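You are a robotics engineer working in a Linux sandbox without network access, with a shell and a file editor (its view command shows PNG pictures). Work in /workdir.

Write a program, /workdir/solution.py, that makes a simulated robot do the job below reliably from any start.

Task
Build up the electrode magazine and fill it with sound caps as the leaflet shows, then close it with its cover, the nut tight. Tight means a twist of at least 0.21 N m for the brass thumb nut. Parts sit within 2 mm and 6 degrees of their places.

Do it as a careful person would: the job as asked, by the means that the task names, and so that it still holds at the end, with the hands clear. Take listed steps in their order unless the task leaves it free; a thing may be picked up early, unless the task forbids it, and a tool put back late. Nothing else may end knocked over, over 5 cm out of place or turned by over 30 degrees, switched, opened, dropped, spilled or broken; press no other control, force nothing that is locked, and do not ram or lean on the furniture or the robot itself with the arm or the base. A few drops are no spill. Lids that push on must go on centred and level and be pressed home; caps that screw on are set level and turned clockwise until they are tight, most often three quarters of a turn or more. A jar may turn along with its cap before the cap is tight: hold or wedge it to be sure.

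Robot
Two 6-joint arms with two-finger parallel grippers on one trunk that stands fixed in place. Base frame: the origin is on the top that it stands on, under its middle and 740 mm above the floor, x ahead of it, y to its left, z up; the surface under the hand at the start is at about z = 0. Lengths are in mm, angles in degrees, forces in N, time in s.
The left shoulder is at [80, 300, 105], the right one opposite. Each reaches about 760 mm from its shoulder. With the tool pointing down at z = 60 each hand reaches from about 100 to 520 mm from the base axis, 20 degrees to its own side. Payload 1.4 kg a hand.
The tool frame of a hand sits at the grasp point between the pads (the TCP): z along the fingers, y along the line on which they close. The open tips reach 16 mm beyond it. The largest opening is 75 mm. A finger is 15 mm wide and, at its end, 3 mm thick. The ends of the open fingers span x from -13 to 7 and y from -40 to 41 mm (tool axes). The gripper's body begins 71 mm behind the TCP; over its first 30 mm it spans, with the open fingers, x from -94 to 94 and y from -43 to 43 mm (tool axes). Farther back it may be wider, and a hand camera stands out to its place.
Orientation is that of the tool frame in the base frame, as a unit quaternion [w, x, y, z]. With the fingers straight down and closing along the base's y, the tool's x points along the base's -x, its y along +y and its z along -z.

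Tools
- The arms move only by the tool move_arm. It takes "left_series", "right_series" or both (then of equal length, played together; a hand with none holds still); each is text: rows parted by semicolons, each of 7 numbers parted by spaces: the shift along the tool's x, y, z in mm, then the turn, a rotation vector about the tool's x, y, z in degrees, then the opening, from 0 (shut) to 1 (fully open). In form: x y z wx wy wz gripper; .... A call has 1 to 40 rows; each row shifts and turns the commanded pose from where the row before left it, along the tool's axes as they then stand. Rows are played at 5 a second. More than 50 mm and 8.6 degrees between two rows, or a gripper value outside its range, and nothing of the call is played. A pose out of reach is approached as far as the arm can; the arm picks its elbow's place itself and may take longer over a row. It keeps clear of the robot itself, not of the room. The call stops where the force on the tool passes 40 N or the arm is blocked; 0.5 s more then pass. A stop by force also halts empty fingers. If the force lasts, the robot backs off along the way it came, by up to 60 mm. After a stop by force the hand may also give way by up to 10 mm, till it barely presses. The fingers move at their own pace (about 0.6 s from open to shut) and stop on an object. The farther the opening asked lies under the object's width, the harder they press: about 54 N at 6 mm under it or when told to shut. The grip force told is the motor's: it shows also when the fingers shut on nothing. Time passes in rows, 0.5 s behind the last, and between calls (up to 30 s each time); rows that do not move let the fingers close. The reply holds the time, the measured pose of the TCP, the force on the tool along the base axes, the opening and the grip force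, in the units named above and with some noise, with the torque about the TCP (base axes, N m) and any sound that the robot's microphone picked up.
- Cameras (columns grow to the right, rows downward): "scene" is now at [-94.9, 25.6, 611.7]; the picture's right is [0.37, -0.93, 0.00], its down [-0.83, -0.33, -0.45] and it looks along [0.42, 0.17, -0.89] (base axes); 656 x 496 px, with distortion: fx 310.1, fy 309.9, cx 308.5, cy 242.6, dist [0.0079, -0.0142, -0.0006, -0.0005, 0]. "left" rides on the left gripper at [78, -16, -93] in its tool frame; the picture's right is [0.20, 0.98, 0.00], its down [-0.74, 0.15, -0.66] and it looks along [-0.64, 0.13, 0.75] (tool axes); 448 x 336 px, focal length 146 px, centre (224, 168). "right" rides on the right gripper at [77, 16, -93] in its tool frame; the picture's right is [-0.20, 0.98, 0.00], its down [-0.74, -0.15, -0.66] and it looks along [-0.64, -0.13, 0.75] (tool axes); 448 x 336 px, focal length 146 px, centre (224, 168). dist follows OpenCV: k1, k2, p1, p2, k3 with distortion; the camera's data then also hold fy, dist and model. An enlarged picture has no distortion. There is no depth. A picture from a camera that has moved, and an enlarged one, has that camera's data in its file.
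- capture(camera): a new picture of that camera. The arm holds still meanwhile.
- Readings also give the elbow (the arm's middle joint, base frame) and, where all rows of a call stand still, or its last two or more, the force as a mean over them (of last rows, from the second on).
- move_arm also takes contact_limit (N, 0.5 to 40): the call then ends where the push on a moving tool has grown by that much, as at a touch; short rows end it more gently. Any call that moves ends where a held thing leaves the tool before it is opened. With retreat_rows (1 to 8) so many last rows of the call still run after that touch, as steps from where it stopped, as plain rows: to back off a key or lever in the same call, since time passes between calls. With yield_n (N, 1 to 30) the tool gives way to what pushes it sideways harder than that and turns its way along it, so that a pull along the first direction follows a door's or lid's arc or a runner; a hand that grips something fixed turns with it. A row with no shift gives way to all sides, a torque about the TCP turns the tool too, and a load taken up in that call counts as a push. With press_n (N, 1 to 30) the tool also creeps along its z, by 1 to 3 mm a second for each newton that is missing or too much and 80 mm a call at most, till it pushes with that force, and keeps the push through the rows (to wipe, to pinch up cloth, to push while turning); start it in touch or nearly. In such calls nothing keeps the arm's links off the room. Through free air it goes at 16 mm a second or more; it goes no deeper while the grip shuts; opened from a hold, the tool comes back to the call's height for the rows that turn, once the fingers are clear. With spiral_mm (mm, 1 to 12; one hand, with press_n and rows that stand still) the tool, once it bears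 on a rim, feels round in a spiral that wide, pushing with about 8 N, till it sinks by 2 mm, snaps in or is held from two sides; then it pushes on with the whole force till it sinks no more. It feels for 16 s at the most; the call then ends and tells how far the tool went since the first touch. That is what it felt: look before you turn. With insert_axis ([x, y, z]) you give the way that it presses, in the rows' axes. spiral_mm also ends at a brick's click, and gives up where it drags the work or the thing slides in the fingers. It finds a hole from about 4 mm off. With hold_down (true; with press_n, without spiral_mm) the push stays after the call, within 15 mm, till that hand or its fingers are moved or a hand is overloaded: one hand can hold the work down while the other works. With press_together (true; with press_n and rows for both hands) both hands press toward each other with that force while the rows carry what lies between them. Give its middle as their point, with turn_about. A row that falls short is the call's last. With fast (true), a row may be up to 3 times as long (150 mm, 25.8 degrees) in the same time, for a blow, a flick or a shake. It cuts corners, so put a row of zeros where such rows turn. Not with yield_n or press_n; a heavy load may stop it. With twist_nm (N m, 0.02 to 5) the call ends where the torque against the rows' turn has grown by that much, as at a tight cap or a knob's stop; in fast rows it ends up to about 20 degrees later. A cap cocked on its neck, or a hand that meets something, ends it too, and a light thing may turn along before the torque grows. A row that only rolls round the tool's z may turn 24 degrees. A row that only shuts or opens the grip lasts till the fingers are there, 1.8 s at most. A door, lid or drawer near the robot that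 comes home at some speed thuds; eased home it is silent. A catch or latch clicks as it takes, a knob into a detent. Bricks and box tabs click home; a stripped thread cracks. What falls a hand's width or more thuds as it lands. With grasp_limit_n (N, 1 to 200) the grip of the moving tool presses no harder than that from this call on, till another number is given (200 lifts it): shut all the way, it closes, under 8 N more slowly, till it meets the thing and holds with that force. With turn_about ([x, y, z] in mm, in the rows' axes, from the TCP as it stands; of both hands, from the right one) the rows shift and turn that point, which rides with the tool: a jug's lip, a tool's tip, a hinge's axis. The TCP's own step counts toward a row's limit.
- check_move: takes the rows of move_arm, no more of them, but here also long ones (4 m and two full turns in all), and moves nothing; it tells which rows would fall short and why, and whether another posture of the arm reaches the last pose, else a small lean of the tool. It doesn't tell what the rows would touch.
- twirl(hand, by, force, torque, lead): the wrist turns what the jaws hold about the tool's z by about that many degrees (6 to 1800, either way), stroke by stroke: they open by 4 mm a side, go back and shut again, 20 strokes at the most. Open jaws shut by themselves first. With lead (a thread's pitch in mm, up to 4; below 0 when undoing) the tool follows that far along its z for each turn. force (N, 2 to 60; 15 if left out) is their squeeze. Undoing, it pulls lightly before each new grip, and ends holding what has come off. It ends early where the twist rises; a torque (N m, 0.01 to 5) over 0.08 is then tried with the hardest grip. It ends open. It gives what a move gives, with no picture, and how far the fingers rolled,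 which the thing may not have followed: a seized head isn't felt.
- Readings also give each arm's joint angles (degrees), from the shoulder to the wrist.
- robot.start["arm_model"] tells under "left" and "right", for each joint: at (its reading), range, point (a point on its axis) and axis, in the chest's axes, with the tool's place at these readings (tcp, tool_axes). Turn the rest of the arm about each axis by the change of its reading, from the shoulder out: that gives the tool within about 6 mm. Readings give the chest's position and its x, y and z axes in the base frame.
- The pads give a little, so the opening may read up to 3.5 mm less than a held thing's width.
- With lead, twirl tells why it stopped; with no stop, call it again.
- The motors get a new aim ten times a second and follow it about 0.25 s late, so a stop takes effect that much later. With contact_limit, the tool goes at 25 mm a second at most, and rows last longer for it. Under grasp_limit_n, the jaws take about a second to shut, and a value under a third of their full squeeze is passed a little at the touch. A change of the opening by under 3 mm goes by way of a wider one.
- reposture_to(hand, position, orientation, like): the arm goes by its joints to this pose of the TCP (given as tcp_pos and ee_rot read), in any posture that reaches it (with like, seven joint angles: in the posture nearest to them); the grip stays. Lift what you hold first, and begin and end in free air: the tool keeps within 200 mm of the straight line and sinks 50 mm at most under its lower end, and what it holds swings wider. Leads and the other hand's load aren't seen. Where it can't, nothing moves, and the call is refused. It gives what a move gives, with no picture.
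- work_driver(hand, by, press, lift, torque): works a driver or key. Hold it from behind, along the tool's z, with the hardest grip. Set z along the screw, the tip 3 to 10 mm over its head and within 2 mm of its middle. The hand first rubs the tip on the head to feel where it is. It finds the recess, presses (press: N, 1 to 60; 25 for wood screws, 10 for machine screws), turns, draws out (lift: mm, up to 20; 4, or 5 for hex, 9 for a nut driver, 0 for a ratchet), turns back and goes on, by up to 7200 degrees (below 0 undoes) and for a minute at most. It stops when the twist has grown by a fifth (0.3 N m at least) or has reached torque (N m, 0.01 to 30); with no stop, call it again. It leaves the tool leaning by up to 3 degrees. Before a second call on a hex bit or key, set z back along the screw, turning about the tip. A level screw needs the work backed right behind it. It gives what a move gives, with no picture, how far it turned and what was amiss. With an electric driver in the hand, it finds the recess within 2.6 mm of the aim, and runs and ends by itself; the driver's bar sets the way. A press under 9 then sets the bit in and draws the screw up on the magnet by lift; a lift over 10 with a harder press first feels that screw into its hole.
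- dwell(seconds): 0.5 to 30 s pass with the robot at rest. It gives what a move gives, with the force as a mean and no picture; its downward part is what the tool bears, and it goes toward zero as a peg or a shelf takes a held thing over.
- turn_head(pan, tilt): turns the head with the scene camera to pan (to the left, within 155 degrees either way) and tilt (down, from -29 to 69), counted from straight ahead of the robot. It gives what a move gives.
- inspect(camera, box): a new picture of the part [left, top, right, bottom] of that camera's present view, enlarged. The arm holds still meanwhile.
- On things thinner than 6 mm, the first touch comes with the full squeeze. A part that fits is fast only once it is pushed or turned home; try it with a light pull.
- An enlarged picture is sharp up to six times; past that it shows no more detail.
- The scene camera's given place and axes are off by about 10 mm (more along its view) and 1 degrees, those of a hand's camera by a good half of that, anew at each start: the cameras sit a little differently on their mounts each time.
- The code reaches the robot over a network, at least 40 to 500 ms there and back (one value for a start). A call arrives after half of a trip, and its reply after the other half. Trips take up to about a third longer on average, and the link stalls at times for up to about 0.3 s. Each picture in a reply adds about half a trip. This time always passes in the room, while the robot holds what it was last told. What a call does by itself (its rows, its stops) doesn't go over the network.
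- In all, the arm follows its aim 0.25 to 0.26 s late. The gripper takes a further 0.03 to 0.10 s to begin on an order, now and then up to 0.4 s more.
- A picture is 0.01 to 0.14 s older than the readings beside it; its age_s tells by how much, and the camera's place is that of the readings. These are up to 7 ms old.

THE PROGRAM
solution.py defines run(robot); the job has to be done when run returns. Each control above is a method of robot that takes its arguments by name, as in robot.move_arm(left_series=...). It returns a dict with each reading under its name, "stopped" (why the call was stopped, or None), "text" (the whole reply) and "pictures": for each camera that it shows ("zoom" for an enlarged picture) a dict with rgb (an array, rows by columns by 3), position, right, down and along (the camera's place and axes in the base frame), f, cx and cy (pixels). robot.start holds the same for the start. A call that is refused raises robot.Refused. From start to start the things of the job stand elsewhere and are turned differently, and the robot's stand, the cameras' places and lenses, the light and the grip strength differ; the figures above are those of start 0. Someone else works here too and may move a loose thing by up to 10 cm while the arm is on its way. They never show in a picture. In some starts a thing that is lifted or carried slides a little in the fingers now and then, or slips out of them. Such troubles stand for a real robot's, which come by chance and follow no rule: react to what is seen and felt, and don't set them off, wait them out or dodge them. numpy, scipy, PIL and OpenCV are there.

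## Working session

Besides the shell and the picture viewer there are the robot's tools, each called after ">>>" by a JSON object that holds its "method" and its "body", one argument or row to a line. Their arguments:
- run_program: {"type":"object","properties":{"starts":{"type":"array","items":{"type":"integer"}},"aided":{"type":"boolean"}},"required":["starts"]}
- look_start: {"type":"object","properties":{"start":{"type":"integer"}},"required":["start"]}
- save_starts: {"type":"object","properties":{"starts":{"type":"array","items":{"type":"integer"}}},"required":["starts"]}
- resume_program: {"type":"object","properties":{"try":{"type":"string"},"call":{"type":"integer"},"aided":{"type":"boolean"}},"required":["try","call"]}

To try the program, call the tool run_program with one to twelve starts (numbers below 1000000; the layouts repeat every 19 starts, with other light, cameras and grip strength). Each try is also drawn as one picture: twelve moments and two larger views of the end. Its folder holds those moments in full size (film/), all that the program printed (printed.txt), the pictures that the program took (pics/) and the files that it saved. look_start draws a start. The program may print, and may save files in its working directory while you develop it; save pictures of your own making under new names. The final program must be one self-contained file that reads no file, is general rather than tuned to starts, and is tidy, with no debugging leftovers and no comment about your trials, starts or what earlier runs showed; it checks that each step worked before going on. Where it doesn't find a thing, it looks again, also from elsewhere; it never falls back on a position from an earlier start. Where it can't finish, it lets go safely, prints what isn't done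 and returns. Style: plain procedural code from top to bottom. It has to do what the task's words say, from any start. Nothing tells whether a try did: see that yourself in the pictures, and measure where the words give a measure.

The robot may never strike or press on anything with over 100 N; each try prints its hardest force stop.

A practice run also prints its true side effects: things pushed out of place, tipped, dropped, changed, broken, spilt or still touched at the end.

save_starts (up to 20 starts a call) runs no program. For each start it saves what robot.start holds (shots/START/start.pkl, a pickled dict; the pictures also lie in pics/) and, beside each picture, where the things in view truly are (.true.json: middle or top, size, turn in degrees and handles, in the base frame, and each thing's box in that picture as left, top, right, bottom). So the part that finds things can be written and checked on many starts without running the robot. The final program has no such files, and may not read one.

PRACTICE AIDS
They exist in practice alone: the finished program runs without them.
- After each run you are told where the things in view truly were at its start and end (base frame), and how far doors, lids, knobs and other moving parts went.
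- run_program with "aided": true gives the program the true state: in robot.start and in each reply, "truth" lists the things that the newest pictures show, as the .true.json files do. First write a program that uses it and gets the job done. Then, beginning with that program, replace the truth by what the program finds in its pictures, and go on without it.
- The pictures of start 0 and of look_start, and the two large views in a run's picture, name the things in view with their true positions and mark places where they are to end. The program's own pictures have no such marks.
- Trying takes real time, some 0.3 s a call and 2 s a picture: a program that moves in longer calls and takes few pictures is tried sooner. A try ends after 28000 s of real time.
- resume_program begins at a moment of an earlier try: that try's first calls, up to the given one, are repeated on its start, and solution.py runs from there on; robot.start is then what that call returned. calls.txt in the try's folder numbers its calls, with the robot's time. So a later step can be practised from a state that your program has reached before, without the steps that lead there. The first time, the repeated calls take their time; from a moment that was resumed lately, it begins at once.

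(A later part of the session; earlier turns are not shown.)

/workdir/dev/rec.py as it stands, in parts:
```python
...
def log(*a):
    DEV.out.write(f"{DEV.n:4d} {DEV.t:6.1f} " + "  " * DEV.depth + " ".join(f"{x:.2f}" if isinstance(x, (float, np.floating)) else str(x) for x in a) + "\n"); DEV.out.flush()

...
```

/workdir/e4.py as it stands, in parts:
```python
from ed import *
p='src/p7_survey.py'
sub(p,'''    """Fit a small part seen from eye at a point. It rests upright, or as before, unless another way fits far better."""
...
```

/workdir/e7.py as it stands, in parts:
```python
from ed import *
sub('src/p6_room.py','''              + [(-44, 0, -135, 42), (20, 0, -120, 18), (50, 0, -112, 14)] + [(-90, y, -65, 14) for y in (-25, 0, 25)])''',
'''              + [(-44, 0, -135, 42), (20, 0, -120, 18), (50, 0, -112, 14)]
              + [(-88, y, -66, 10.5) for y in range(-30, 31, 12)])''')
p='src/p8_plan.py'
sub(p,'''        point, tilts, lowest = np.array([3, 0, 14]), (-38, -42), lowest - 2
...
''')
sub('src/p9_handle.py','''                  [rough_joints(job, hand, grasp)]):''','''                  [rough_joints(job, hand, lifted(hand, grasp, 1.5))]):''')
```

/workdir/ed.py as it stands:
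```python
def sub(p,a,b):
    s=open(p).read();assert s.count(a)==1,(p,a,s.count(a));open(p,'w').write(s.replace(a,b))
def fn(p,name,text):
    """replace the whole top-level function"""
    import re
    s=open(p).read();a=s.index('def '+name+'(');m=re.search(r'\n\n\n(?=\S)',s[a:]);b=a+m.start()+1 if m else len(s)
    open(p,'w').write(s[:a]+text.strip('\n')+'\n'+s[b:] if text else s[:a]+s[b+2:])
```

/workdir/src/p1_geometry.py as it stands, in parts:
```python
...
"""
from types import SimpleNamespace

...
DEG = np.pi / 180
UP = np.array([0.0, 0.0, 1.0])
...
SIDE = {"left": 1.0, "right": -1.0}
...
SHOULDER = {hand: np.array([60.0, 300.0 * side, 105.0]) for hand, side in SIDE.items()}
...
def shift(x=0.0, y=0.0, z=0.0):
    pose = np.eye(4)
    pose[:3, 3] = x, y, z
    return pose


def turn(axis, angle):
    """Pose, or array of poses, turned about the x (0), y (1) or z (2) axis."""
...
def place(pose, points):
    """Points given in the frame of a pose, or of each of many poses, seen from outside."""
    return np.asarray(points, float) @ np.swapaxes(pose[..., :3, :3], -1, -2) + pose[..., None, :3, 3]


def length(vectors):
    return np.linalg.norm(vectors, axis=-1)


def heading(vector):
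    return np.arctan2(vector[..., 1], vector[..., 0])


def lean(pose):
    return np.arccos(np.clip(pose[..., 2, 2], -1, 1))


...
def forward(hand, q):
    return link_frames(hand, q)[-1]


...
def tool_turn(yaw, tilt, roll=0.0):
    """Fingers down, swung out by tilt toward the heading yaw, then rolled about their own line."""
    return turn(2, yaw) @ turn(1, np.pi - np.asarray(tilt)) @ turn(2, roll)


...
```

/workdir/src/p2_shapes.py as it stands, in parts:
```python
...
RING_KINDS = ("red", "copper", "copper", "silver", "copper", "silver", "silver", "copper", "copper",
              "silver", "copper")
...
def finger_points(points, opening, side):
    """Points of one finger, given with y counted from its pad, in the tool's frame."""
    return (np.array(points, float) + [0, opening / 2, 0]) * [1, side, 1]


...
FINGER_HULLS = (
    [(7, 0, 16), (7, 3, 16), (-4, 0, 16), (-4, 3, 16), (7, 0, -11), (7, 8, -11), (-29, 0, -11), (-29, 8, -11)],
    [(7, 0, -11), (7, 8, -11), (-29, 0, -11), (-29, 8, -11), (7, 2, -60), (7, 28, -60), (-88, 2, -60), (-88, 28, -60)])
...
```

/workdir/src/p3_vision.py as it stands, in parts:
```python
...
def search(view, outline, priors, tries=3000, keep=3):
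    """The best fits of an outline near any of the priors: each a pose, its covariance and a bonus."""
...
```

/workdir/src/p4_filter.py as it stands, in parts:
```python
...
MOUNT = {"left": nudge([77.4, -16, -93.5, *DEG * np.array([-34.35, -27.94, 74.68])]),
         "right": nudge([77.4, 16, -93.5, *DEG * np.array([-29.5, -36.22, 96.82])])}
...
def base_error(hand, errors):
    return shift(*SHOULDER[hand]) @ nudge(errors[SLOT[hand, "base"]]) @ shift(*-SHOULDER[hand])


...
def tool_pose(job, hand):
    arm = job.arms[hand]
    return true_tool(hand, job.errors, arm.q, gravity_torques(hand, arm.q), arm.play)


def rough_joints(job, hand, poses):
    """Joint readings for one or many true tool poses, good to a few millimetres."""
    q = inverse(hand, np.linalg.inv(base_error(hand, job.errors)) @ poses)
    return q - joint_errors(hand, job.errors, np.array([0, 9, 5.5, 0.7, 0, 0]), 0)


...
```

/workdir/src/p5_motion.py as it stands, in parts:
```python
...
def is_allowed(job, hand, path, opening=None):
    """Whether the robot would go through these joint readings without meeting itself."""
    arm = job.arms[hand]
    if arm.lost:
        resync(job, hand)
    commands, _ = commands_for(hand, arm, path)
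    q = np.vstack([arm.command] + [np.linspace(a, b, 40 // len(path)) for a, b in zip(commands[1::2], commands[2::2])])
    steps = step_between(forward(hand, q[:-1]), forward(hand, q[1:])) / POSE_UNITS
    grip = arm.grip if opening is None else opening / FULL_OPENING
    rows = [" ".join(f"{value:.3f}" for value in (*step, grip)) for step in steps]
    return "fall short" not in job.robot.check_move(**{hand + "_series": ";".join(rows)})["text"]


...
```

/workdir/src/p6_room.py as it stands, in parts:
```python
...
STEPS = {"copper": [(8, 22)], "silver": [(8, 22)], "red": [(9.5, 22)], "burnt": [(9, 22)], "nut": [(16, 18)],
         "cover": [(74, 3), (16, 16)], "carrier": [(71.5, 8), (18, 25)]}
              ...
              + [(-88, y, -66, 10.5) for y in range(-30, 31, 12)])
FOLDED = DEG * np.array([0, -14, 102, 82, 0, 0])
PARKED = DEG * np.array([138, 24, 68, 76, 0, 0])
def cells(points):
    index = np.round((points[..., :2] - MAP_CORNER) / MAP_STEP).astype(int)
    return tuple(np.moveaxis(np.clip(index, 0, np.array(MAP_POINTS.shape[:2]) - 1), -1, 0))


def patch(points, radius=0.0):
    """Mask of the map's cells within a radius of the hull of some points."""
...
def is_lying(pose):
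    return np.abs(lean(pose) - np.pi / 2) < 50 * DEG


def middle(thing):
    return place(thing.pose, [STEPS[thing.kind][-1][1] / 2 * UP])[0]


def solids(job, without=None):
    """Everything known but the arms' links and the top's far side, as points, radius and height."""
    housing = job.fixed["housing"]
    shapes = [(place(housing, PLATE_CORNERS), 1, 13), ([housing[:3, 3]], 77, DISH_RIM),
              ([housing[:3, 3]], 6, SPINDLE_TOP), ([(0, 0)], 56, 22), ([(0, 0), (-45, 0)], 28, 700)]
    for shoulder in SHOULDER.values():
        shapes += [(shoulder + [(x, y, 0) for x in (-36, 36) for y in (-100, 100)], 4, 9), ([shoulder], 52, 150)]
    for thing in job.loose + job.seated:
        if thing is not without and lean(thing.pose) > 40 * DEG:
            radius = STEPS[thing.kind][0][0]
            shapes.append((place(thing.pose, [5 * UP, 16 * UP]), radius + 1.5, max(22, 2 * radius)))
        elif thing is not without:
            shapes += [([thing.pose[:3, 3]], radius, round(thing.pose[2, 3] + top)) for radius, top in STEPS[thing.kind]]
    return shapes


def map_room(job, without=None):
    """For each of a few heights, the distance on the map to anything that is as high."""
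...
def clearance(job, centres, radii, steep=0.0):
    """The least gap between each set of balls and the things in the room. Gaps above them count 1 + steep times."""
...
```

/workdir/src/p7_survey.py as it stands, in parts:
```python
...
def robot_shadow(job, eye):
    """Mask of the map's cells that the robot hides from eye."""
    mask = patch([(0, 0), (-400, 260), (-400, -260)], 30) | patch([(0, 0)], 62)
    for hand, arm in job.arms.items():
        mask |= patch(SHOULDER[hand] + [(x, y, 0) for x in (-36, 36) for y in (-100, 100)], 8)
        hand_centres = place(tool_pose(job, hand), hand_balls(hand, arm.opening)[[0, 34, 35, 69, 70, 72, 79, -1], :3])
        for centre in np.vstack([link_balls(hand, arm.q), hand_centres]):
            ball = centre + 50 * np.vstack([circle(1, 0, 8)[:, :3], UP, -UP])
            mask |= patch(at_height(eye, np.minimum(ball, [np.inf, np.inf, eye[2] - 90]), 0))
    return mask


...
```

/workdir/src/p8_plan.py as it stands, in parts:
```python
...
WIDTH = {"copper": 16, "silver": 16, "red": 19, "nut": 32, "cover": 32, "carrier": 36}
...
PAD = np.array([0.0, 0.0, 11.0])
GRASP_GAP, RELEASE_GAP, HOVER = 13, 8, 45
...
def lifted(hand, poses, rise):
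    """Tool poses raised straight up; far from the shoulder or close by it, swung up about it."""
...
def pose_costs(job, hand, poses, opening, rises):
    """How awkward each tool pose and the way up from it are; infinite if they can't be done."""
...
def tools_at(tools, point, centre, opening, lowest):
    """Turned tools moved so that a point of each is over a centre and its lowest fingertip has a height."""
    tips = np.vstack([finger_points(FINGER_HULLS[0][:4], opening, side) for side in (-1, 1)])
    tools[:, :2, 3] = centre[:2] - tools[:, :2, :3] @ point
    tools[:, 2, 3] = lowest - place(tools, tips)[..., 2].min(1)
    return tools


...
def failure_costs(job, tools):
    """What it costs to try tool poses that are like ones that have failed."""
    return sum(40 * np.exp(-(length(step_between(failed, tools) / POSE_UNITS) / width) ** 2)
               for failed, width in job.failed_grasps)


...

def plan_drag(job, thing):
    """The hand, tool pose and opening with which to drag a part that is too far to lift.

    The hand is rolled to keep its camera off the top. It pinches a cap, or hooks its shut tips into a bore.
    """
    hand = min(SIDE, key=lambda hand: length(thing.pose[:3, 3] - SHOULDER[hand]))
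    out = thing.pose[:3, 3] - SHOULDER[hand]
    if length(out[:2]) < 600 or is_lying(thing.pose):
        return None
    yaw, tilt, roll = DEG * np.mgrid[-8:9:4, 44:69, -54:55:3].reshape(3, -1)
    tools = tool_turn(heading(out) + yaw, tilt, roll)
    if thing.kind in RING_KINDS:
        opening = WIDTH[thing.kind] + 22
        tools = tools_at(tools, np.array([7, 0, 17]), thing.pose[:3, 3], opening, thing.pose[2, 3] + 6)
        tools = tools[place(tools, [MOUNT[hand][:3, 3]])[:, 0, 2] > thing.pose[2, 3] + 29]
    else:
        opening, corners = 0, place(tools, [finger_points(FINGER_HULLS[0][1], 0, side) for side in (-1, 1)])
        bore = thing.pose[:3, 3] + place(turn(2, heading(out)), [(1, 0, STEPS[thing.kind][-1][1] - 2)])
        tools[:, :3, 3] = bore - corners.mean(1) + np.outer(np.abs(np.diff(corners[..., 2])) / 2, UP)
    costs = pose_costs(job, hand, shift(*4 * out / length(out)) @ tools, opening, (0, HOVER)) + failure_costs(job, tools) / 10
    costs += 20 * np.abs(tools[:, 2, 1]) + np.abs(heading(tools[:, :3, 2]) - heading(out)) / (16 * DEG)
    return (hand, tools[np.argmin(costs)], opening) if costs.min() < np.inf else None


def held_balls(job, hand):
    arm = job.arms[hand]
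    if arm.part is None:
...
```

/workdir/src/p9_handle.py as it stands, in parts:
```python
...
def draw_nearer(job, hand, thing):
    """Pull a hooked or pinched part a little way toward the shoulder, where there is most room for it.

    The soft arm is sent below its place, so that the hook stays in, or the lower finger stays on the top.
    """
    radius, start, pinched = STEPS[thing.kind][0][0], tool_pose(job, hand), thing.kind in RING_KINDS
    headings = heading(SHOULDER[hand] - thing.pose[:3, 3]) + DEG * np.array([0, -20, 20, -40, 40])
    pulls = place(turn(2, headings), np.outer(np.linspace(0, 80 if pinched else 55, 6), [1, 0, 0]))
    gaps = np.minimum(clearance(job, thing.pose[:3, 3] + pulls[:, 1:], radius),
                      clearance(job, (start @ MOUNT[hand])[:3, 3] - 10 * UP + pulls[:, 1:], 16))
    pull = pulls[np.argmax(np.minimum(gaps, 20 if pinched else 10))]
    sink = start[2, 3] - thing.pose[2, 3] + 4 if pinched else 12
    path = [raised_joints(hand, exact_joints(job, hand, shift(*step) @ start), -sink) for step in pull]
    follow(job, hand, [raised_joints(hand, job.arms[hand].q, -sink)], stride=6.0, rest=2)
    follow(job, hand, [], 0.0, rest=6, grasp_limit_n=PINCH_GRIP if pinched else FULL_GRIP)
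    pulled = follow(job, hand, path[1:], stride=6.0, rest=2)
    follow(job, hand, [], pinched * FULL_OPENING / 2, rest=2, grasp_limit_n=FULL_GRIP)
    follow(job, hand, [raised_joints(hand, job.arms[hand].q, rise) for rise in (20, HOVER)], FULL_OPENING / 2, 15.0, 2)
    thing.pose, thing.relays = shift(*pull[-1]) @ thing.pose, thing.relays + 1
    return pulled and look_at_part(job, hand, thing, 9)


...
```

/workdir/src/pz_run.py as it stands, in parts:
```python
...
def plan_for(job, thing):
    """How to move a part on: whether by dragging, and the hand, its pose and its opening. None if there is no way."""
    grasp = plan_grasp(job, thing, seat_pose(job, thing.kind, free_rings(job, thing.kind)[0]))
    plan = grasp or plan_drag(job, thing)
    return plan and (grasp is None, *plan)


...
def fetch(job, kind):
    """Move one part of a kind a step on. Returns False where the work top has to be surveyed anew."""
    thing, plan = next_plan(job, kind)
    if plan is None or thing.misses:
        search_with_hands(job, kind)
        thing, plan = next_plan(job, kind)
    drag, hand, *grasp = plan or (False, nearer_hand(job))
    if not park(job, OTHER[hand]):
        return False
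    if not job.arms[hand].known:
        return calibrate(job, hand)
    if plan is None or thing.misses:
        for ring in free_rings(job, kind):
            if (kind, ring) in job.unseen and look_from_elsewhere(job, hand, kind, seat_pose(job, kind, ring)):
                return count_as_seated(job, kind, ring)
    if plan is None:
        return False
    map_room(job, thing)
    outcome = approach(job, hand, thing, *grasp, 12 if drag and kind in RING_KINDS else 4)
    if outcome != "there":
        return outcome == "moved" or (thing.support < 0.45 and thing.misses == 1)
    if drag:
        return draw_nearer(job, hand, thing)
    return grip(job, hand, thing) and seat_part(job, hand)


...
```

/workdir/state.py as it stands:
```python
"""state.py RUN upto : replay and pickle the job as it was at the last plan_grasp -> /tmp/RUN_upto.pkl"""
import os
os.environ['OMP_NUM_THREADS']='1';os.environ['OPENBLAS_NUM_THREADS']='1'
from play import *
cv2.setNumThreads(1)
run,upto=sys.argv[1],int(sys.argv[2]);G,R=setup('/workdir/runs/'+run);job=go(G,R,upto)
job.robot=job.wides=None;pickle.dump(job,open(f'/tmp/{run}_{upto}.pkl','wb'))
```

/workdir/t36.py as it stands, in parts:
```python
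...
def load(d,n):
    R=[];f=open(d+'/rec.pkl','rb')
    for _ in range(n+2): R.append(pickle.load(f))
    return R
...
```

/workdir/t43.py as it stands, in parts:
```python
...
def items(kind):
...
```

```bash
cd /workdir && sed -n 50,135p runs/035_start4/log.txt | cut -c1-210; echo; sed -n 75,112p runs/035_start99/log.txt | cut -c1-210
```

```text
  84  141.4 plan_drag -> right tilt 66.00 q [ 8.2 73.5 36.2  8.3 -5.5 38.4]
  84  141.4 approach right
  88  147.9   look_at_part -> sup 0.73 surp 3.20 n 66 [ 4.5 -0.2  4.4  0.1 -0.5  0. ] copper [ 772.6 -157.8   11. ] lean 0.00 true [768.0, -151.0, 11.0] tilt 0
  89  151.1   move_tool -> True [30 16] miss [-1.2  0.2  6.3] F [-9.3, -1.2, 0.5]
  90  151.1   look_at_part -> sup 0.66 surp 0.72 n 66 [ 1.1  0.2  0.6  0.  -0.1 -0. ] copper [ 773.5 -157.7   11. ] lean 0.00 true [768.0, -151.0, 11.0] tilt 0
  91  153.8   move_tool -> True [6] miss [-0.6  0.4  6.9] F [-11.2, -1.6, 2.2]
  92  153.8   look_at_part -> sup 0.67 surp 0.10 n 68 [ 0.2  0.2  0.2 -0.  -0.1  0. ] copper [ 773.6 -157.5   11. ] lean 0.00 true [768.0, -151.0, 11.0] tilt 0
  92  153.8   aim -> 1.28
  93  156.6   lower -> -1.76
  94  156.6   look_at_part -> sup 0.67 surp 0.25 n 62 [ 0.9  0.  -0.1 -0.  -0.  -0. ] copper [ 774.4 -157.5   11. ] lean 0.00 true [768.0, -151.0, 11.0] tilt 0
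  94  156.6 approach -> there
  94  156.6 draw_nearer right
 100  172.4   look_at_part -> sup 0.59 surp 2.45 n 85 [-0.3 -1.8 14.  -1.9  0.4  0. ] copper [ 713.  -147.2    8. ] lean 90.40 true [707.0, -141.0, 8.0] tilt 90
 100  172.4 draw_nearer -> True
 100  172.4 plan_grasp -> copper [ 713.  -147.2    8. ] lean 90.40 none
 100  172.4 search_with_hands copper
 118  200.9   plan_grasp -> copper [ 710.9 -148.9    7.9] lean 81.50 right tilt 50.00 q [15.8 72.7 26.9 34.2  9.   3. ]
 118  200.9 search_with_hands -> ('copper', array([ 710.9, -148.9,    7.9]), 'lean', 81.5, np.float64(0.76))
 118  200.9 plan_grasp -> copper [ 710.9 -148.9    7.9] lean 81.50 right tilt 50.00 q [15.8 72.7 26.9 34.2  9.   3. ]
 118  200.9 approach right
 122  208.1   look_at_part -> none copper [ 710.9 -148.9    7.9] lean 81.50 true [707.0, -141.0, 8.0] tilt 90
 124  211.0   look_at_part -> sup 0.53 surp 1.85 n 81 [-2.6  2.8 10.8 -2.6  1.   0.1] copper [ 720.4 -146.     8.1] lean 91.30 true [707.0, -141.0, 8.0] tilt 90
 124  211.0 approach -> moved
 124  211.0 plan_grasp -> copper [ 720.4 -146.     8.1] lean 91.30 none
 124  211.0 search_with_hands copper
 145  242.4   plan_grasp -> copper [ 711.8 -148.8    7.5] lean 83.00 right tilt 50.00 q [15.9 73.8 25.  35.1  9.5  3.3]
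 145  242.4 search_with_hands -> ('copper', array([ 711.8, -148.8,    7.5]), 'lean', 83.0, np.float64(0.77))
 145  242.4 plan_grasp -> copper [ 711.8 -148.8    7.5] lean 83.00 right tilt 50.00 q [15.9 73.8 25.  35.1  9.5  3.3]
 145  242.4 approach right
 149  250.8   look_at_part -> none copper [ 711.8 -148.8    7.5] lean 83.00 true [707.0, -141.0, 8.0] tilt 90
 151  253.7   look_at_part -> sup 0.59 surp 1.77 n 67 [-0.8 -2.6 -5.7 -1.6 -5.1 -0.1] copper [ 716.  -147.     8.1] lean 84.60 true [707.0, -141.0, 8.0] tilt 90
 151  253.7   move_tool -> False [30 16] miss [ -1.4  -4.1 -11.4] F None
 151  253.7   move_tool -> False [6] miss [-0.3 -3.9 -1.7] F None
 154  260.3   aim -> 3.40
 155  262.6   lower -> -5.82
 156  262.6   look_at_part -> sup 0.46 surp 0.56 n 66 [-0.6  0.1  0.9  1.8  1.3 -0.2] copper [ 715.2 -147.     8.2] lean 85.90 true [707.0, -141.0, 8.0] tilt 90
 157  265.2   aim -> 11.01
 158  267.2   lower -> -2.01
 159  267.2   look_at_part -> sup 0.53 surp 2.08 n 66 [-0.3 -0.6 -2.3  2.1 -2.  -0.2] copper [ 717.2 -146.2    8.4] lean 83.80 true [707.0, -141.0, 8.0] tilt 90
 160  270.3   move_tool -> True [12 25 45] miss [ -0.7   0.2 -13. ] F [-1.1, -0.2, -3.7]
 160  270.3 approach -> moved
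 160  270.3 plan_grasp -> copper [ 717.2 -146.2    8.4] lean 83.80 none
 160  270.3 search_with_hands copper
 179  297.5   plan_grasp -> copper [ 710.1 -148.5    7.6] lean 82.90 right tilt 50.00 q [16.  72.3 27.8 33.8 10.   3.8]
 179  297.5 search_with_hands -> ('copper', array([ 710.1, -148.5,    7.6]), 'lean', 82.9, np.float64(0.77))
 179  297.5 plan_grasp -> copper [ 710.1 -148.5    7.6] lean 82.90 right tilt 50.00 q [16.  72.3 27.8 33.8 10.   3.8]
 179  297.5 approach right
 183  306.2   look_at_part -> none copper [ 710.1 -148.5    7.6] lean 82.90 true [707.0, -141.0, 8.0] tilt 90
 185  309.1   look_at_part -> sup 0.84 surp 0.35 n 65 [-1.3 -1.9 -3.9 -2.4 -0.4 -0.1] copper [ 712.7 -147.4    8.1] lean 89.50 true [707.0, -141.0, 8.0] tilt 90
 185  309.1   move_tool -> False [30 16] miss [ 0.4 -3.6  5. ] F None
 185  309.1   move_tool -> False [6] miss [ 1.5 -3.3 14.8] F None
 187  313.5   aim -> 3.69
 189  317.4   lower -> -0.47
 190  317.4   look_at_part -> sup 0.59 surp 2.67 n 66 [-1.4 -0.8 -3.1  0.5  0.3 -0.1] copper [ 714.9 -146.8    8.3] lean 89.50 true [707.0, -141.0, 8.0] tilt 90
 195  326.8   aim -> 1.67
 196  329.6   lower -> -0.93
 197  329.6   look_at_part -> sup 0.66 surp 4.69 n 67 [-0.3  0.3 -4.6 -0.7 -0.6 -0. ] copper [ 718.9 -146.8    8.4] lean 88.80 true [707.0, -141.0, 8.0] tilt 90
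 197  329.6 approach -> there
 197  329.6 grip right
 198  331.9   move_tool -> False [12 45] miss [ -4.2  -2.5 -45.2] F [3.5, 1.4, 2.4]
 198  331.9 grip -> False
 198  331.9 set_down right
 201  338.9   look_at_held -> sup 0.85 surp 0.59 n 41 [ 0.5 -0.   0.8 -0.  -0.7 -0. ] rel [   2.4 -181.    36.6] lean 1.42 yaw -64.54 open 14.50 true [263.0, -33.0, 50.0] tilt 1
 202  341.8   move_tool -> True [20  8  2] miss [ 2.2 -0.3 -1.3] F [1.0, -0.5, 3.5]
 203  343.3   lower -> -0.19
 203  343.3   let_go right
 205  347.3     move_tool -> True [12 25 45] miss [1.9 5.5 2.8] F [0.7, 0.6, -2.9]
 205  347.3   let_go -> True
 205  347.3 set_down -> True
 207  358.7 survey
 264  438.9 survey -> True housing [ 393.8 -164.2    0. ] cover [272 178   8]  1.00; burnt [ 324 -326   11]  0.84; burnt [ 276 -213   11]  0.84; burnt [ 234 -276   11]  0.84; burnt [ 545 -306   15]  0.84; burnt
 264  438.9 plan_grasp -> copper [265.3 -29.5  11. ] lean 0.00 right tilt 16.00 q [ 52.3  15.7 109.6  41.5   0.5  -4.5]
 264  438.9 approach right
 268  451.5   look_at_part -> sup 0.75 surp 1.48 n 69 [ 2.8 -1.7 -0.9 -0.1  0.1 -0. ] copper [268.4 -30.8  10.9] lean 0.00 true [265.0, -26.0, 11.0] tilt 0
 269  454.7   move_tool -> True [30 16] miss [-0.7 -0.4 -0.3] F [-1.1, 0.8, 2.8]
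 270  454.7   look_at_part -> sup 0.75 surp 1.11 n 69 [-1.6  1.2 -0.3 -0.   0.1  0. ] copper [267.2 -29.7  10.9] lean 0.00 true [265.0, -26.0, 11.0] tilt 0
 271  457.2   move_tool -> True [6] miss [-0.9 -0.4 -0.6] F [1.6, -0.2, 3.5]
 272  457.2   look_at_part -> sup 0.75 surp 0.49 n 69 [-0.8  0.3  0.2  0.  -0.   0. ] copper [266.4 -29.5  11. ] lean 0.00 true [265.0, -26.0, 11.0] tilt 0
 275  463.4   aim -> 2.03
 277  466.7   lower -> 0.59
 278  466.7   look_at_part -> sup 0.71 surp 0.06 n 69 [ 0.4 -0.2 -0.   0.   0.  -0. ] copper [266.8 -29.7  11. ] lean 0.00 true [265.0, -26.0, 11.0] tilt 0
 278  466.7 approach -> there
 278  466.7 grip right
 280  471.6   move_tool -> True [12 45] miss [0.9 0.6 2.7] F [-2.0, 0.1, -3.6]
 281  471.6   look_at_held -> sup 0.86 surp 0.28 n 35 [-0.5  0.2  0.8  0.3  0.3 -0. ] rel [  -5.5 -185.1   48.2] lean 0.61 yaw -172.34 open 14.50 true [265.0, -25.0, 59.0] tilt 1
 281  471.6 grip -> True

 145  170.9 plan_drag -> right tilt 66.00 q [ 8.1 73.4 36.3  8.  -5.9 38.1]
 145  170.9 approach right
 149  175.9   look_at_part -> sup 0.72 surp 0.43 n 67 [ 2.5 -0.   1.4  0.  -0.2  0. ] copper [ 772.4 -147.1   11. ] lean 0.00 true [768.0, -151.0, 11.0] tilt 0
 150  178.3   move_tool -> True [30 16] miss [ 2.3 -0.  10.2] F [-5.3, -0.8, 1.6]
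 151  178.3   look_at_part -> sup 0.71 surp 2.36 n 67 [ 1.2  0.9  1.2  0.  -0.2  0. ] copper [ 773.2 -146.4   11.1] lean 0.00 true [768.0, -151.0, 11.0] tilt 0
 152  180.2   move_tool -> True [6] miss [-0.5 -1.   0. ] F [-3.7, -1.4, 2.7]
 153  180.2   look_at_part -> sup 0.73 surp 0.40 n 60 [ 0.5 -0.3 -0.4 -0.   0.  -0. ] copper [ 773.8 -146.6   11. ] lean 0.00 true [768.0, -151.0, 11.0] tilt 0
 153  180.2   aim -> 1.23
 156  184.5   lower -> 1.88
 157  184.5   look_at_part -> sup 0.71 surp 0.28 n 61 [-1.  -0.5 -0.1 -0.   0.  -0. ] copper [ 772.9 -147.    11. ] lean 0.00 true [768.0, -151.0, 11.0] tilt 0
 157  184.5 approach -> there
 157  184.5 draw_nearer right
 163  198.6   look_at_part -> none copper [ 693.7 -136.1   11. ] lean 0.00 true [782.0, -155.0, 11.0] tilt 0
 163  198.6 draw_nearer -> False
 164  207.6 survey
 191  230.2 survey -> True housing [ 394.9 -156.8   -0. ] cover [271 184   8]  1.00; burnt [ 327 -319   11]  0.84; burnt [ 237 -270   11]  0.84; burnt [ 547 -297   15]  0.84; burnt [ 278 -207   11]  0.83; coppe
 191  230.2 plan_grasp -> copper [ 784.  -150.5   11. ] lean 0.00 none
 191  230.2 plan_drag -> right tilt 68.00 q [ 8.5 76.1 32.7  6.5 -1.5 43.2]
 191  230.2 approach right
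 195  241.2   look_at_part -> sup 0.53 surp 7.54 n 66 [-2.7 -0.2 -5.1 -0.1  0.6  0. ] copper [ 782.7 -150.4   10.9] lean 0.00 true [782.0, -155.0, 11.0] tilt 0
 196  243.6   move_tool -> True [30 16] miss [-0.7  2.6  1.4] F [-14.0, -1.9, 1.5]
 197  243.6   look_at_part -> none copper [ 782.7 -150.4   10.9] lean 0.00 true [782.0, -155.0, 11.0] tilt 0
 198  243.6   look_at_part -> sup 0.75 surp 2.55 n 63 [ 6.7 -1.6  3.1 -0.  -0.6 -0.1] copper [ 787.5 -150.9   10.9] lean 0.00 true [782.0, -155.0, 11.0] tilt 0
 199  245.5   move_tool -> True [6] miss [ 0.9  4.8 11.7] F [-4.8, 0.3, 1.8]
 200  245.5   look_at_part -> sup 0.72 surp 0.72 n 63 [ 1.3  0.4  0.6 -0.  -0.2  0. ] copper [ 788.4 -150.6   11. ] lean 0.00 true [782.0, -155.0, 11.0] tilt 0
 202  248.9   aim -> 4.54
 203  250.5   lower -> -0.62
 204  250.5   look_at_part -> sup 0.67 surp 12.15 n 62 [ 5.1  0.2  2.7  0.  -0.4 -0. ] copper [ 792.5 -150.3   11. ] lean 0.00 true [782.0, -155.0, 11.0] tilt 0
 208  256.6   aim -> 4.70
 209  259.1   lower -> -12.75
 210  259.1   look_at_part -> sup 0.71 surp 25.38 n 60 [ 1.2  0.6 -6.  -0.1  0.6  0. ] copper [ 794.9 -149.5   10.9] lean 0.00 true [782.0, -155.0, 11.0] tilt 0
 210  259.1 approach -> there
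 210  259.1 draw_nearer right
 212  263.1   STOPPED move_arm stopped in row 1 (right hand): the force on the tool passed its limit at 40 N (the readings are from after the stop); the commanded pose is now the measured one [0.1, 0.6, 0.0] [-
 217  271.9   look_at_part -> sup 0.84 surp 7.93 n 69 [ -2.6 -12.4  -7.5  15.3   0.2   0.1] copper [ 719.  -149.3    8.8] lean 89.90 true [716.0, -151.0, 8.0] tilt 90
 217  271.9 draw_nearer -> True
 217  271.9 plan_grasp -> copper [ 719.  -149.3    8.8] lean 89.90 none
 217  271.9 search_with_hands copper
```

```bash
cd /workdir && cat > t90.py <<'E'
import re,sys
for s in (5,24,43,62,81):
    print('==',s);seen=set();cur=None;first=False
    for l in open(f'runs/035_start{s}/log.txt'):
        m=re.search(r'plan_grasp -> copper (\[.*?\]) lean \S+ (.*)',l)
        if m:
            cur=(m[1],m[2][:70]);first=True
            if 'none' in m[2] and cur not in seen: seen.add(cur);print(cur)
        if 'CHECK_MOVE' in l and first and cur:
            first=False
            m=re.search(r'row ([\d, ]+) \(.*?short by (.*?);(.{30})',l)
            if cur not in seen: seen.add(cur);print(cur,m and (m[1],m[2]))
        if cur and re.search('approach -> there|approach -> lost|grip ->|look_at_part|aim|lower|move_tool',l) and len(seen)<30: print('    ',l[:170].rstrip())
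E
python t90.py | cut -c1-220 | head -120
```

```text
== 5
('[ 109.8 -357.1   11. ]', 'none')
('[ 109.3 -357.4   11. ]', 'none')
('[ 108.  -356.6   11. ]', 'none')
== 24
('[ 122.9 -348.2   10.9]', 'right tilt 36.00 q [-61.   11.  135.7  67.9  -3.8   7.9]') ('28, 31, 33', '3.0 mm and 1.0 degrees')
('[ 122.9 -348.2   10.9]', 'right tilt 36.00 q [-51.1  11.9 134.8  68.3  -0.9   3.7]') ('20, 21', '5.0 mm and 2.0 degrees')
('[ 122.9 -348.2   10.9]', 'right tilt 36.00 q [-47.7  11.7 134.6  68.9   0.    2.3]') ('19, 20, 21, 28, 33', '4.0 mm and 2.0 degrees')
('[ 122.9 -348.2   10.9]', 'right tilt 36.00 q [-57.7  11.1 135.1  68.6  -2.8   6.5]') ('28, 33, 38', '3.0 mm and 1.0 degrees')
('[ 122.9 -348.2   10.9]', 'right tilt 36.00 q [-47.8  12.  134.7  68.4   0.    2.3]') ('19, 20, 21, 22, 23, 28, 33, 38', '4.0 mm and 2.0 degrees')
('[ 122.9 -348.2   10.9]', 'right tilt 36.00 q [-54.3  11.4 134.9  68.7  -1.9   5.1]') ('33, 38', '3.0 mm and 1.0 degrees')
('[ 122.9 -348.2   10.9]', 'right tilt 36.00 q [-54.4  11.7 135.   68.2  -1.9   5.1]') ('30, 33, 38', '3.0 mm and 1.0 degrees')
('[ 122.9 -348.2   10.9]', 'right tilt 38.00 q [-61.1  12.9 134.6  69.1  -3.9   7.6]') ('28, 33', '3.0 mm and 1.0 degrees')
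('[ 122.9 -348.2   10.9]', 'right tilt 38.00 q [-61.1  13.3 134.8  68.6  -3.9   7.6]') ('28, 31, 33, 37, 38', '3.0 mm and 1.0 degrees')
('[ 122.9 -348.2   10.9]', 'right tilt 36.00 q [-61.   10.7 135.5  68.4  -3.8   7.9]') ('28, 33', '3.0 mm and 1.0 degrees')
== 43
('[764.  225.8   8. ]', 'none')
('[ 111.1 -354.7   11. ]', 'none')
('[ 112.5 -354.3   10.9]', 'none')
('[ 112.2 -354.9   11. ]', 'none')
== 62
('[ 118.3 -351.2   10.9]', 'right tilt 36.00 q [-60.1  11.3 135.4  67.9  -3.3   7.1]') ('28, 31, 33, 37, 38', '3.0 mm and 1.0 degrees')
('[ 118.3 -351.2   10.9]', 'right tilt 36.00 q [-50.1  12.  134.6  68.2  -0.5   2.9]') ('20, 21', '5.0 mm and 2.0 degrees')
('[ 118.3 -351.2   10.9]', 'right tilt 38.00 q [-63.6  13.1 134.9  68.3  -4.4   8.1]') ('27, 28, 31, 33, 37, 38', '3.0 mm and 1.0 degrees')
('[ 118.3 -351.2   10.9]', 'right tilt 36.00 q [-46.7  11.8 134.4  68.7   0.4   1.5]') ('19, 20, 21, 23, 28, 33, 38', '4.0 mm and 2.0 degrees')
('[ 118.3 -351.2   10.9]', 'right tilt 36.00 q [-56.7  11.3 134.9  68.5  -2.4   5.7]') ('28, 33', '3.0 mm and 1.0 degrees')
('[ 118.3 -351.2   10.9]', 'right tilt 36.00 q [-46.8  12.1 134.6  68.2   0.4   1.5]') ('19, 20, 21, 23, 28, 31, 33, 37, 38', '4.0 mm and 2.0 degrees')
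('[ 118.3 -351.2   10.9]', 'right tilt 36.00 q [-63.4  10.8 135.8  67.7  -4.3   8.4]') ('27, 28, 30, 31, 33, 37, 38', '3.0 mm and 1.0 degrees')
('[ 118.3 -351.2   10.9]', 'right tilt 36.00 q [-53.4  11.8 134.8  68.1  -1.4   4.3]') ('21, 33, 35, 38, 39', '4.0 mm and 2.0 degrees')
('[ 118.3 -351.2   10.9]', 'right tilt 36.00 q [-53.4  11.5 134.6  68.6  -1.5   4.3]') ('33, 35, 38', '4.0 mm and 1.0 degrees')
('[ 118.3 -351.2   10.9]', 'right tilt 36.00 q [-63.4  10.5 135.6  68.2  -4.3   8.4]') ('28, 31, 33, 37, 38', '3.0 mm and 1.0 degrees')
('[ 118.3 -351.2   10.9]', 'right tilt 36.00 q [-56.7  11.6 135.   68.   -2.4   5.7]') ('28, 30, 31, 33, 35, 37, 38', '3.0 mm and 1.0 degrees')
== 81
('[ 117.3 -352.1   10.9]', 'right tilt 36.00 q [-60.6  11.5 135.4  67.8  -3.6   7.4]') ('28, 31, 33, 38', '3.0 mm and 1.0 degrees')
('[ 117.3 -352.1   10.9]', 'right tilt 36.00 q [-50.7  12.3 134.6  68.2  -0.8   3.2]') ('20, 21, 38, 39', '5.0 mm and 2.0 degrees')
('[ 117.3 -352.1   10.9]', 'right tilt 38.00 q [-64.2  13.3 135.   68.3  -4.7   8.4]') ('27, 28, 31, 33, 37, 38', '3.0 mm and 1.0 degrees')
('[ 117.3 -352.1   10.9]', 'right tilt 36.00 q [-47.4  12.  134.4  68.7   0.1   1.8]') ('19, 20, 21, 23, 28, 33', '4.0 mm and 2.0 degrees')
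('[ 117.3 -352.1   10.9]', 'right tilt 36.00 q [-57.3  11.5 134.9  68.5  -2.7   6. ]') ('28, 33', '3.0 mm and 1.0 degrees')
('[ 117.3 -352.1   10.9]', 'right tilt 36.00 q [-47.4  12.4 134.5  68.2   0.1   1.8]') ('19, 20, 21, 23, 28, 33, 39', '4.0 mm and 2.0 degrees')
('[ 117.3 -352.1   10.9]', 'right tilt 36.00 q [-64.   11.  135.9  67.6  -4.6   8.7]') ('27, 28, 30, 31, 33, 35, 37, 38', '3.0 mm and 1.0 degrees')
('[ 117.3 -352.1   10.9]', 'right tilt 36.00 q [-54.   12.1 134.8  68.1  -1.7   4.6]') ('23, 33, 35, 37, 38, 39', '3.0 mm and 1.0 degrees')
('[ 117.3 -352.1   10.9]', 'right tilt 36.00 q [-64.   10.7 135.7  68.1  -4.6   8.7]') ('28, 31, 33, 37, 38', '3.0 mm and 1.0 degrees')
('[ 117.3 -352.1   10.9]', 'right tilt 36.00 q [-54.   11.7 134.6  68.6  -1.8   4.6]') ('33, 38', '3.0 mm and 1.0 degrees')
('[ 117.3 -352.1   10.9]', 'right tilt 36.00 q [-57.3  11.8 135.1  68.   -2.7   6. ]') ('28, 30, 31, 33, 35, 37, 38', '3.0 mm and 1.0 degrees')
```

```bash
cd /workdir && for s in 5 24 43 62 81; do grep -m1 "calibrate ->" runs/035_start$s/log.txt | cut -c1-170;  grep -m1 "search_with_hands ->" runs/035_start$s/log.txt | cut -c1-170; done; sed -n 1,75p src/p4_filter.py; (python state.py 035_start5 135 & python state.py 035_start43 131; wait)
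```

```text
  83  121.3 calibrate -> True zero [-0.   1.  -1.4  1.7  0.  -0.7] base [-1.6 -2.  -3.9 -0.  -1.2 -0.5] mount [ 2.2  5.   8.2 -0.5 -0.1  0. ]
 213  297.6 search_with_hands -> ('copper', array([ 109.8, -357.1,   11. ]), 'lean', 0.0, np.float64(0.64))
  87  115.7 calibrate -> True zero [ 0.   0.9 -1.3  2.1 -0.2 -1.1] base [ 9.4  3.8 -6.2 -0.2 -1.2  1.5] mount [-2.1 -4.6 12.6 -0.1  0.3  0.1]
 126  153.8 search_with_hands -> ('copper', array([ 122.9, -348.2,   10.9]), 'lean', 0.0, np.float64(0.64))
  88  107.0 calibrate -> True zero [-0.   0.7 -1.2  1.9  0.  -0.8] base [ 1.8 -1.3 -4.7 -0.  -1.  -0.1] mount [-0.3 -4.5  5.6  0.1 -0.1  0.2]
 233  245.4 search_with_hands -> ('copper', array([764. , 225.8,   8. ]), 'lean', 90.1, np.float64(0.3)) ('copper', array([ 111.1, -354.7,   11. ]), 'lean', 0.0, np.float
  89  129.8 calibrate -> True zero [ 0.   0.6 -0.8  1.5 -0.1 -0.9] base [ 7.   1.1 -3.8 -0.1 -1.1  0.7] mount [-3.5  0.1  5.1  0.3 -0.2 -0.1]
 127  173.1 search_with_hands -> ('copper', array([ 118.3, -351.2,   10.9]), 'lean', 0.0, np.float64(0.7))
  87  136.6 calibrate -> True zero [ 0.   0.7 -0.9  1.5 -0.1 -0.8] base [ 5.3  0.2 -3.5 -0.3 -1.1  0.8] mount [-3.7 -1.5 -0.7  0.1 -0.  -0.1]
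 127  180.8 search_with_hands -> ('copper', array([ 117.3, -352.1,   10.9]), 'lean', 0.0, np.float64(0.65))


# ---------------------------------------------------------------------------------------------
# What is truly where: a Kalman filter over the errors of arms and cameras and the fixed places
# ---------------------------------------------------------------------------------------------

MOUNT = {"left": nudge([77.4, -16, -93.5, *DEG * np.array([-34.35, -27.94, 74.68])]),
         "right": nudge([77.4, 16, -93.5, *DEG * np.array([-29.5, -36.22, 96.82])])}
BACKLASH = DEG * np.array([0.12, 0.06, 0.02, 0.07, 0.11, 0.08])
POSE_UNITS = np.array([1, 1, 1, DEG, DEG, DEG])
ARM_ERRORS = {"base": POSE_UNITS * [15, 15, 10, 0.9, 0.9, 2], "zero": DEG * np.array([0.1, 1.8, 1.8, 3, 2, 1.8]),
              "sag": DEG * np.array([0.01, 0.06, 0.1, 0.3, 0.4, 0.01]),
              "wobble": DEG * np.array([0.08, 0.08, 0.1, 0.15, 0.12, 0.12]),
              "mount": POSE_UNITS * [3.5, 3.5, 3.5, 0.5, 0.5, 0.5]}
ERRORS = {"scene": POSE_UNITS * [8, 8, 14, 1, 1, 1], "head": POSE_UNITS * [0.7, 0.7, 0.7, 0.1, 0.1, 0.1],
          "view": POSE_UNITS * [0.1, 0.1, 0.1, 0.04, 0.04, 0.04], "housing": np.ones(6), "carrier": np.ones(6),
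          **{(hand, name): sigmas for hand in SIDE for name, sigmas in ARM_ERRORS.items()}}
SLOT = {name: slice(6 * index, 6 * index + 6) for index, name in enumerate(ERRORS)}


def forget(job, name, kept=0.0, spread=None):
    """Let one block of the filter fade back toward not being known."""
    slot = SLOT[name]
    job.errors[slot] *= kept
    job.doubt[slot] *= kept
    job.doubt[:, slot] *= kept
    job.doubt[slot, slot] += (1 - kept ** 2) * (np.diag(ERRORS[name] ** 2) if spread is None else spread)


def unsettle(job, hand):
    """After a look in vain, allow that the hand is farther from where it is thought to be."""
    forget(job, (hand, "wobble"), spread=np.diag((3 * ARM_ERRORS["wobble"]) ** 2))


def anchor(job, name):
    """Take a fixed thing's present pose as exact, so that all else is learnt relative to it."""
    slot = SLOT[name]
    job.doubt -= job.doubt[:, slot] @ np.linalg.solve(job.doubt[slot, slot] + 1e-10 * np.eye(6), job.doubt[slot])


def base_error(hand, errors):
    return shift(*SHOULDER[hand]) @ nudge(errors[SLOT[hand, "base"]]) @ shift(*-SHOULDER[hand])


def joint_errors(hand, errors, torques, play):
    return (errors[SLOT[hand, "zero"]] + errors[SLOT[hand, "sag"]] * torques + errors[SLOT[hand, "wobble"]]
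            - BACKLASH * play)


def true_tool(hand, errors, q, torques, play):
    return base_error(hand, errors) @ forward(hand, q + joint_errors(hand, errors, torques, play))


def tool_pose(job, hand):
    arm = job.arms[hand]
    return true_tool(hand, job.errors, arm.q, gravity_torques(hand, arm.q), arm.play)


def rough_joints(job, hand, poses):
    """Joint readings for one or many true tool poses, good to a few millimetres."""
    q = inverse(hand, np.linalg.inv(base_error(hand, job.errors)) @ poses)
    return q - joint_errors(hand, job.errors, np.array([0, 9, 5.5, 0.7, 0, 0]), 0)


def exact_joints(job, hand, pose):
    """Joint readings at which the tool truly has this pose, coming from where the arm is."""
    arm = job.arms[hand]
    q = inverse(hand, np.linalg.inv(base_error(hand, job.errors)) @ pose)
    q = q - joint_errors(hand, job.errors, gravity_torques(hand, q), 0)
    return q + BACKLASH * np.clip((q - arm.q + BACKLASH * arm.play) / 1e-3, -1, 1)


def camera_mount(job, hand):
    return MOUNT[hand] @ nudge(job.errors[SLOT[hand, "mount"]])
```

```bash
cd /workdir && cat > e8.py <<'E'
from ed import *
sub('src/p6_room.py','''    for shoulder in SHOULDER.values():
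        shapes += [(shoulder + [(x, y, 0) for x in (-36, 36) for y in (-100, 100)], 4, 9), ([shoulder], 52, 150)]
''','''    for hand, shoulder in SHOULDER.items():
        foot = base_error(hand, job.errors) @ shift(*shoulder[:2])
        shapes += [(place(foot, FOOT_CORNERS), 0, 9), ([foot[:3, 3]], 52, 150)]
''')
sub('src/p6_room.py','''FOLDED = ''','''FOOT_CORNERS = np.array([(x, y, 0) for x in (-36, 36) for y in (-100, 100)])
FOLDED = ''')
sub('src/p7_survey.py','''patch(SHOULDER[hand] + [(x, y, 0) for x in (-36, 36) for y in (-100, 100)], 8)''','''patch(SHOULDER[hand] + FOOT_CORNERS, 8)''')
sub('src/p5_motion.py','''    return "fall short" not in job.robot.check_move(**{hand + "_series": ";".join(rows)})["text"]
''','''    text = job.robot.check_move(**{hand + "_series": ";".join(rows)})["text"]
    short = re.search(r"fall short: row ([\\d, ]+) .*?short by ([\\d.]+) mm", text)
    if short is None:
        return "fall short" not in text
    return float(short[2]) < 4.5 and short[1].count(",") < 5 and not short[1].endswith(str(len(rows)))
''')
sub('src/p5_motion.py','''"""Whether the robot would go through these joint readings without meeting itself."""''','''"""Whether the robot would go through these joint readings, at most grazing the room it keeps round itself."""''')
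sub('src/p1_geometry.py','from types import','import re\nfrom types import')
p='src/p8_plan.py'
fn(p,'plan_drag','''def plan_drag(job, thing):
    """The hand, tool pose and opening with which to drag a part that is too far to lift.

    The hand is rolled to keep its camera off the top. It pinches a cap, or hooks its shut tips into a bore.
    """
    centre = middle(thing)
    hand = min(SIDE, key=lambda hand: length(centre - SHOULDER[hand]))
    out, floor = centre - SHOULDER[hand], job.floor[cells(centre)]
    if length(out[:2]) < 500:
        return None
    yaw, tilt, roll = DEG * np.mgrid[-8:9:4, 44:69, -54:55:3].reshape(3, -1)
    tools = tool_turn(heading(out) + yaw, tilt, roll)
    if is_pinched(thing):
        opening = WIDTH[thing.kind] + 22
        point, lowest = (PAD, 4) if is_lying(thing.pose) else (np.array([7, 0, 14]), 6)
        tools = tools_at(tools, point, centre, opening, floor + lowest)
        tools = tools[place(tools, [MOUNT[hand][:3, 3]])[:, 0, 2] > floor + 29]
    else:
        opening, corners = 0, place(tools, [finger_points(FINGER_HULLS[0][1], 0, side) for side in (-1, 1)])
        bore = centre + place(turn(2, heading(out)), [(1, 0, STEPS[thing.kind][-1][1] / 2 - 2)])
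        tools[:, :3, 3] = bore - corners.mean(1) + np.outer(np.abs(np.diff(corners[..., 2])) / 2, UP)
    costs = pose_costs(job, hand, shift(*4 * out / length(out)) @ tools, opening, (0, HOVER))
    costs += failure_costs(job, tools) / 10 + 20 * np.abs(tools[:, 2, 1])
    costs += np.abs(heading(tools[:, :3, 2]) - heading(out)) / (16 * DEG)
    return (hand, tools[np.argmin(costs)], opening) if costs.min() < np.inf else None
''')
sub(p,'def plan_drag(','''def is_pinched(thing):
    """Whether a part is dragged between the fingers, for want of a bore to hook."""
    return thing.kind in RING_KINDS or is_lying(thing.pose)


def plan_drag(''')
p='src/p9_handle.py'
sub(p,'''    radius, start, pinched = STEPS[thing.kind][0][0], tool_pose(job, hand), thing.kind in RING_KINDS
    headings = heading(SHOULDER[hand] - thing.pose[:3, 3]) + DEG * np.array([0, -20, 20, -40, 40])
''','''    radius, start, pinched = STEPS[thing.kind][0][0], tool_pose(job, hand), is_pinched(thing)
    foot = np.append(middle(thing)[:2], job.floor[cells(middle(thing))])
    headings = heading(SHOULDER[hand] - foot) + DEG * np.array([0, -20, 20, -40, 40])
''')
sub(p,"clearance(job, thing.pose[:3, 3] + pulls[:, 1:], radius)","clearance(job, foot + pulls[:, 1:], radius)")
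sub(p,"sink = start[2, 3] - thing.pose[2, 3] + 4 if pinched else 12","sink = start[2, 3] - foot[2] + 4 if pinched else 12")
sub('src/pz_run.py',"12 if drag and kind in RING_KINDS else 4","12 if drag and is_pinched(thing) else 4")
E
python e8.py && cat > t85.py <<'E'
exec(open('/workdir/lib.py').read())
hand='right'
def desc(tool):
    s=''
    for rise in (0,6,16,45):
        q=rough_joints(job,hand,lifted(hand,tool,rise));T=forward(hand,q);tip=place(T,[(0,0,16)])[0]-SHOULDER[hand]*[1,1,0]
        if rise==0: s=f'tilt {(np.pi-lean(tool))/DEG:.0f} read tilt {(np.pi-lean(T))/DEG:.0f} off {(heading(-T[:3,2])-heading(tip)+np.pi)%(2*np.pi)/DEG-180:.0f} {(q/DEG).round()}'
        s+=f' | r {length(tip[:2]):.0f} z {tip[2]:.0f}'
    return s
for f in ('033_start24_121','035_start5_135','035_start43_131'):
    job=pickle.load(open(f'/tmp/{f}.pkl','rb'));job.failed_grasps=[]
    t=[l for l in job.loose if l.kind=='copper' and middle(l)[0]<150][0];print(f,middle(t))
    for k in range(3):
        p=plan_for(job,t)
        if not p: print('none');break
        d,h,T,op=p;print(d,h,desc(T));job.failed_grasps.append((T,8))
job=pickle.load(open('/tmp/034_start4_53.pkl','rb'))
t=[l for l in job.loose if l.kind=='copper' and middle(l)[0]>750][0];map_room(job,t);p0=t.pose
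for pose in [shift(dx)@p0 for dx in (0,4,8,12,20)]+[shift(x,-151,8)@turn(2,a*DEG)@turn(1,np.pi/2)@shift(z=-11) for x in (716,640,590,550) for a in (10,60,105)]:
    t.pose=pose;p=plan_for(job,t)
    if not p: print(middle(t),'none');continue
    d,h,T,op=p;print(middle(t).round(),d,'tilt %.0f slope %.1f'%(180-lean(T)/DEG,np.arcsin(T[2,1])/DEG),(rough_joints(job,h,T)/DEG).round(),'cam %.1f'%(T@MOUNT[h])[2,3])
E
python t85.py
```

```text
033_start24_121 [ 122.28 -347.44   10.94]
none
035_start5_135 [ 109.85 -357.07   10.95]
none
035_start43_131 [ 111.12 -354.69   10.95]
noneTraceback (most recent call last):
  File "/workdir/t85.py", line 20, in <module>
    t.pose=pose;p=plan_for(job,t)
                  ~~~~~~~~^^^^^^^
  File "/workdir/src/pz_run.py", line 26, in plan_for
    grasp = plan_grasp(job, thing, seat_pose(job, thing.kind, free_rings(job, thing.kind)[0]))
                                   ~~~~~~~~~^^^^^^^^^^^^^^^^^^^^^^^^^^^^^^^^^^^^^^^^^^^^^^^^^
  File "/workdir/src/pz_run.py", line 16, in seat_pose
    return job.fixed["carrier"] @ shift(*RING_CENTRES[ring, :2])
           ~~~~~~~~~^^^^^^^^^^^
KeyError: 'carrier'
```

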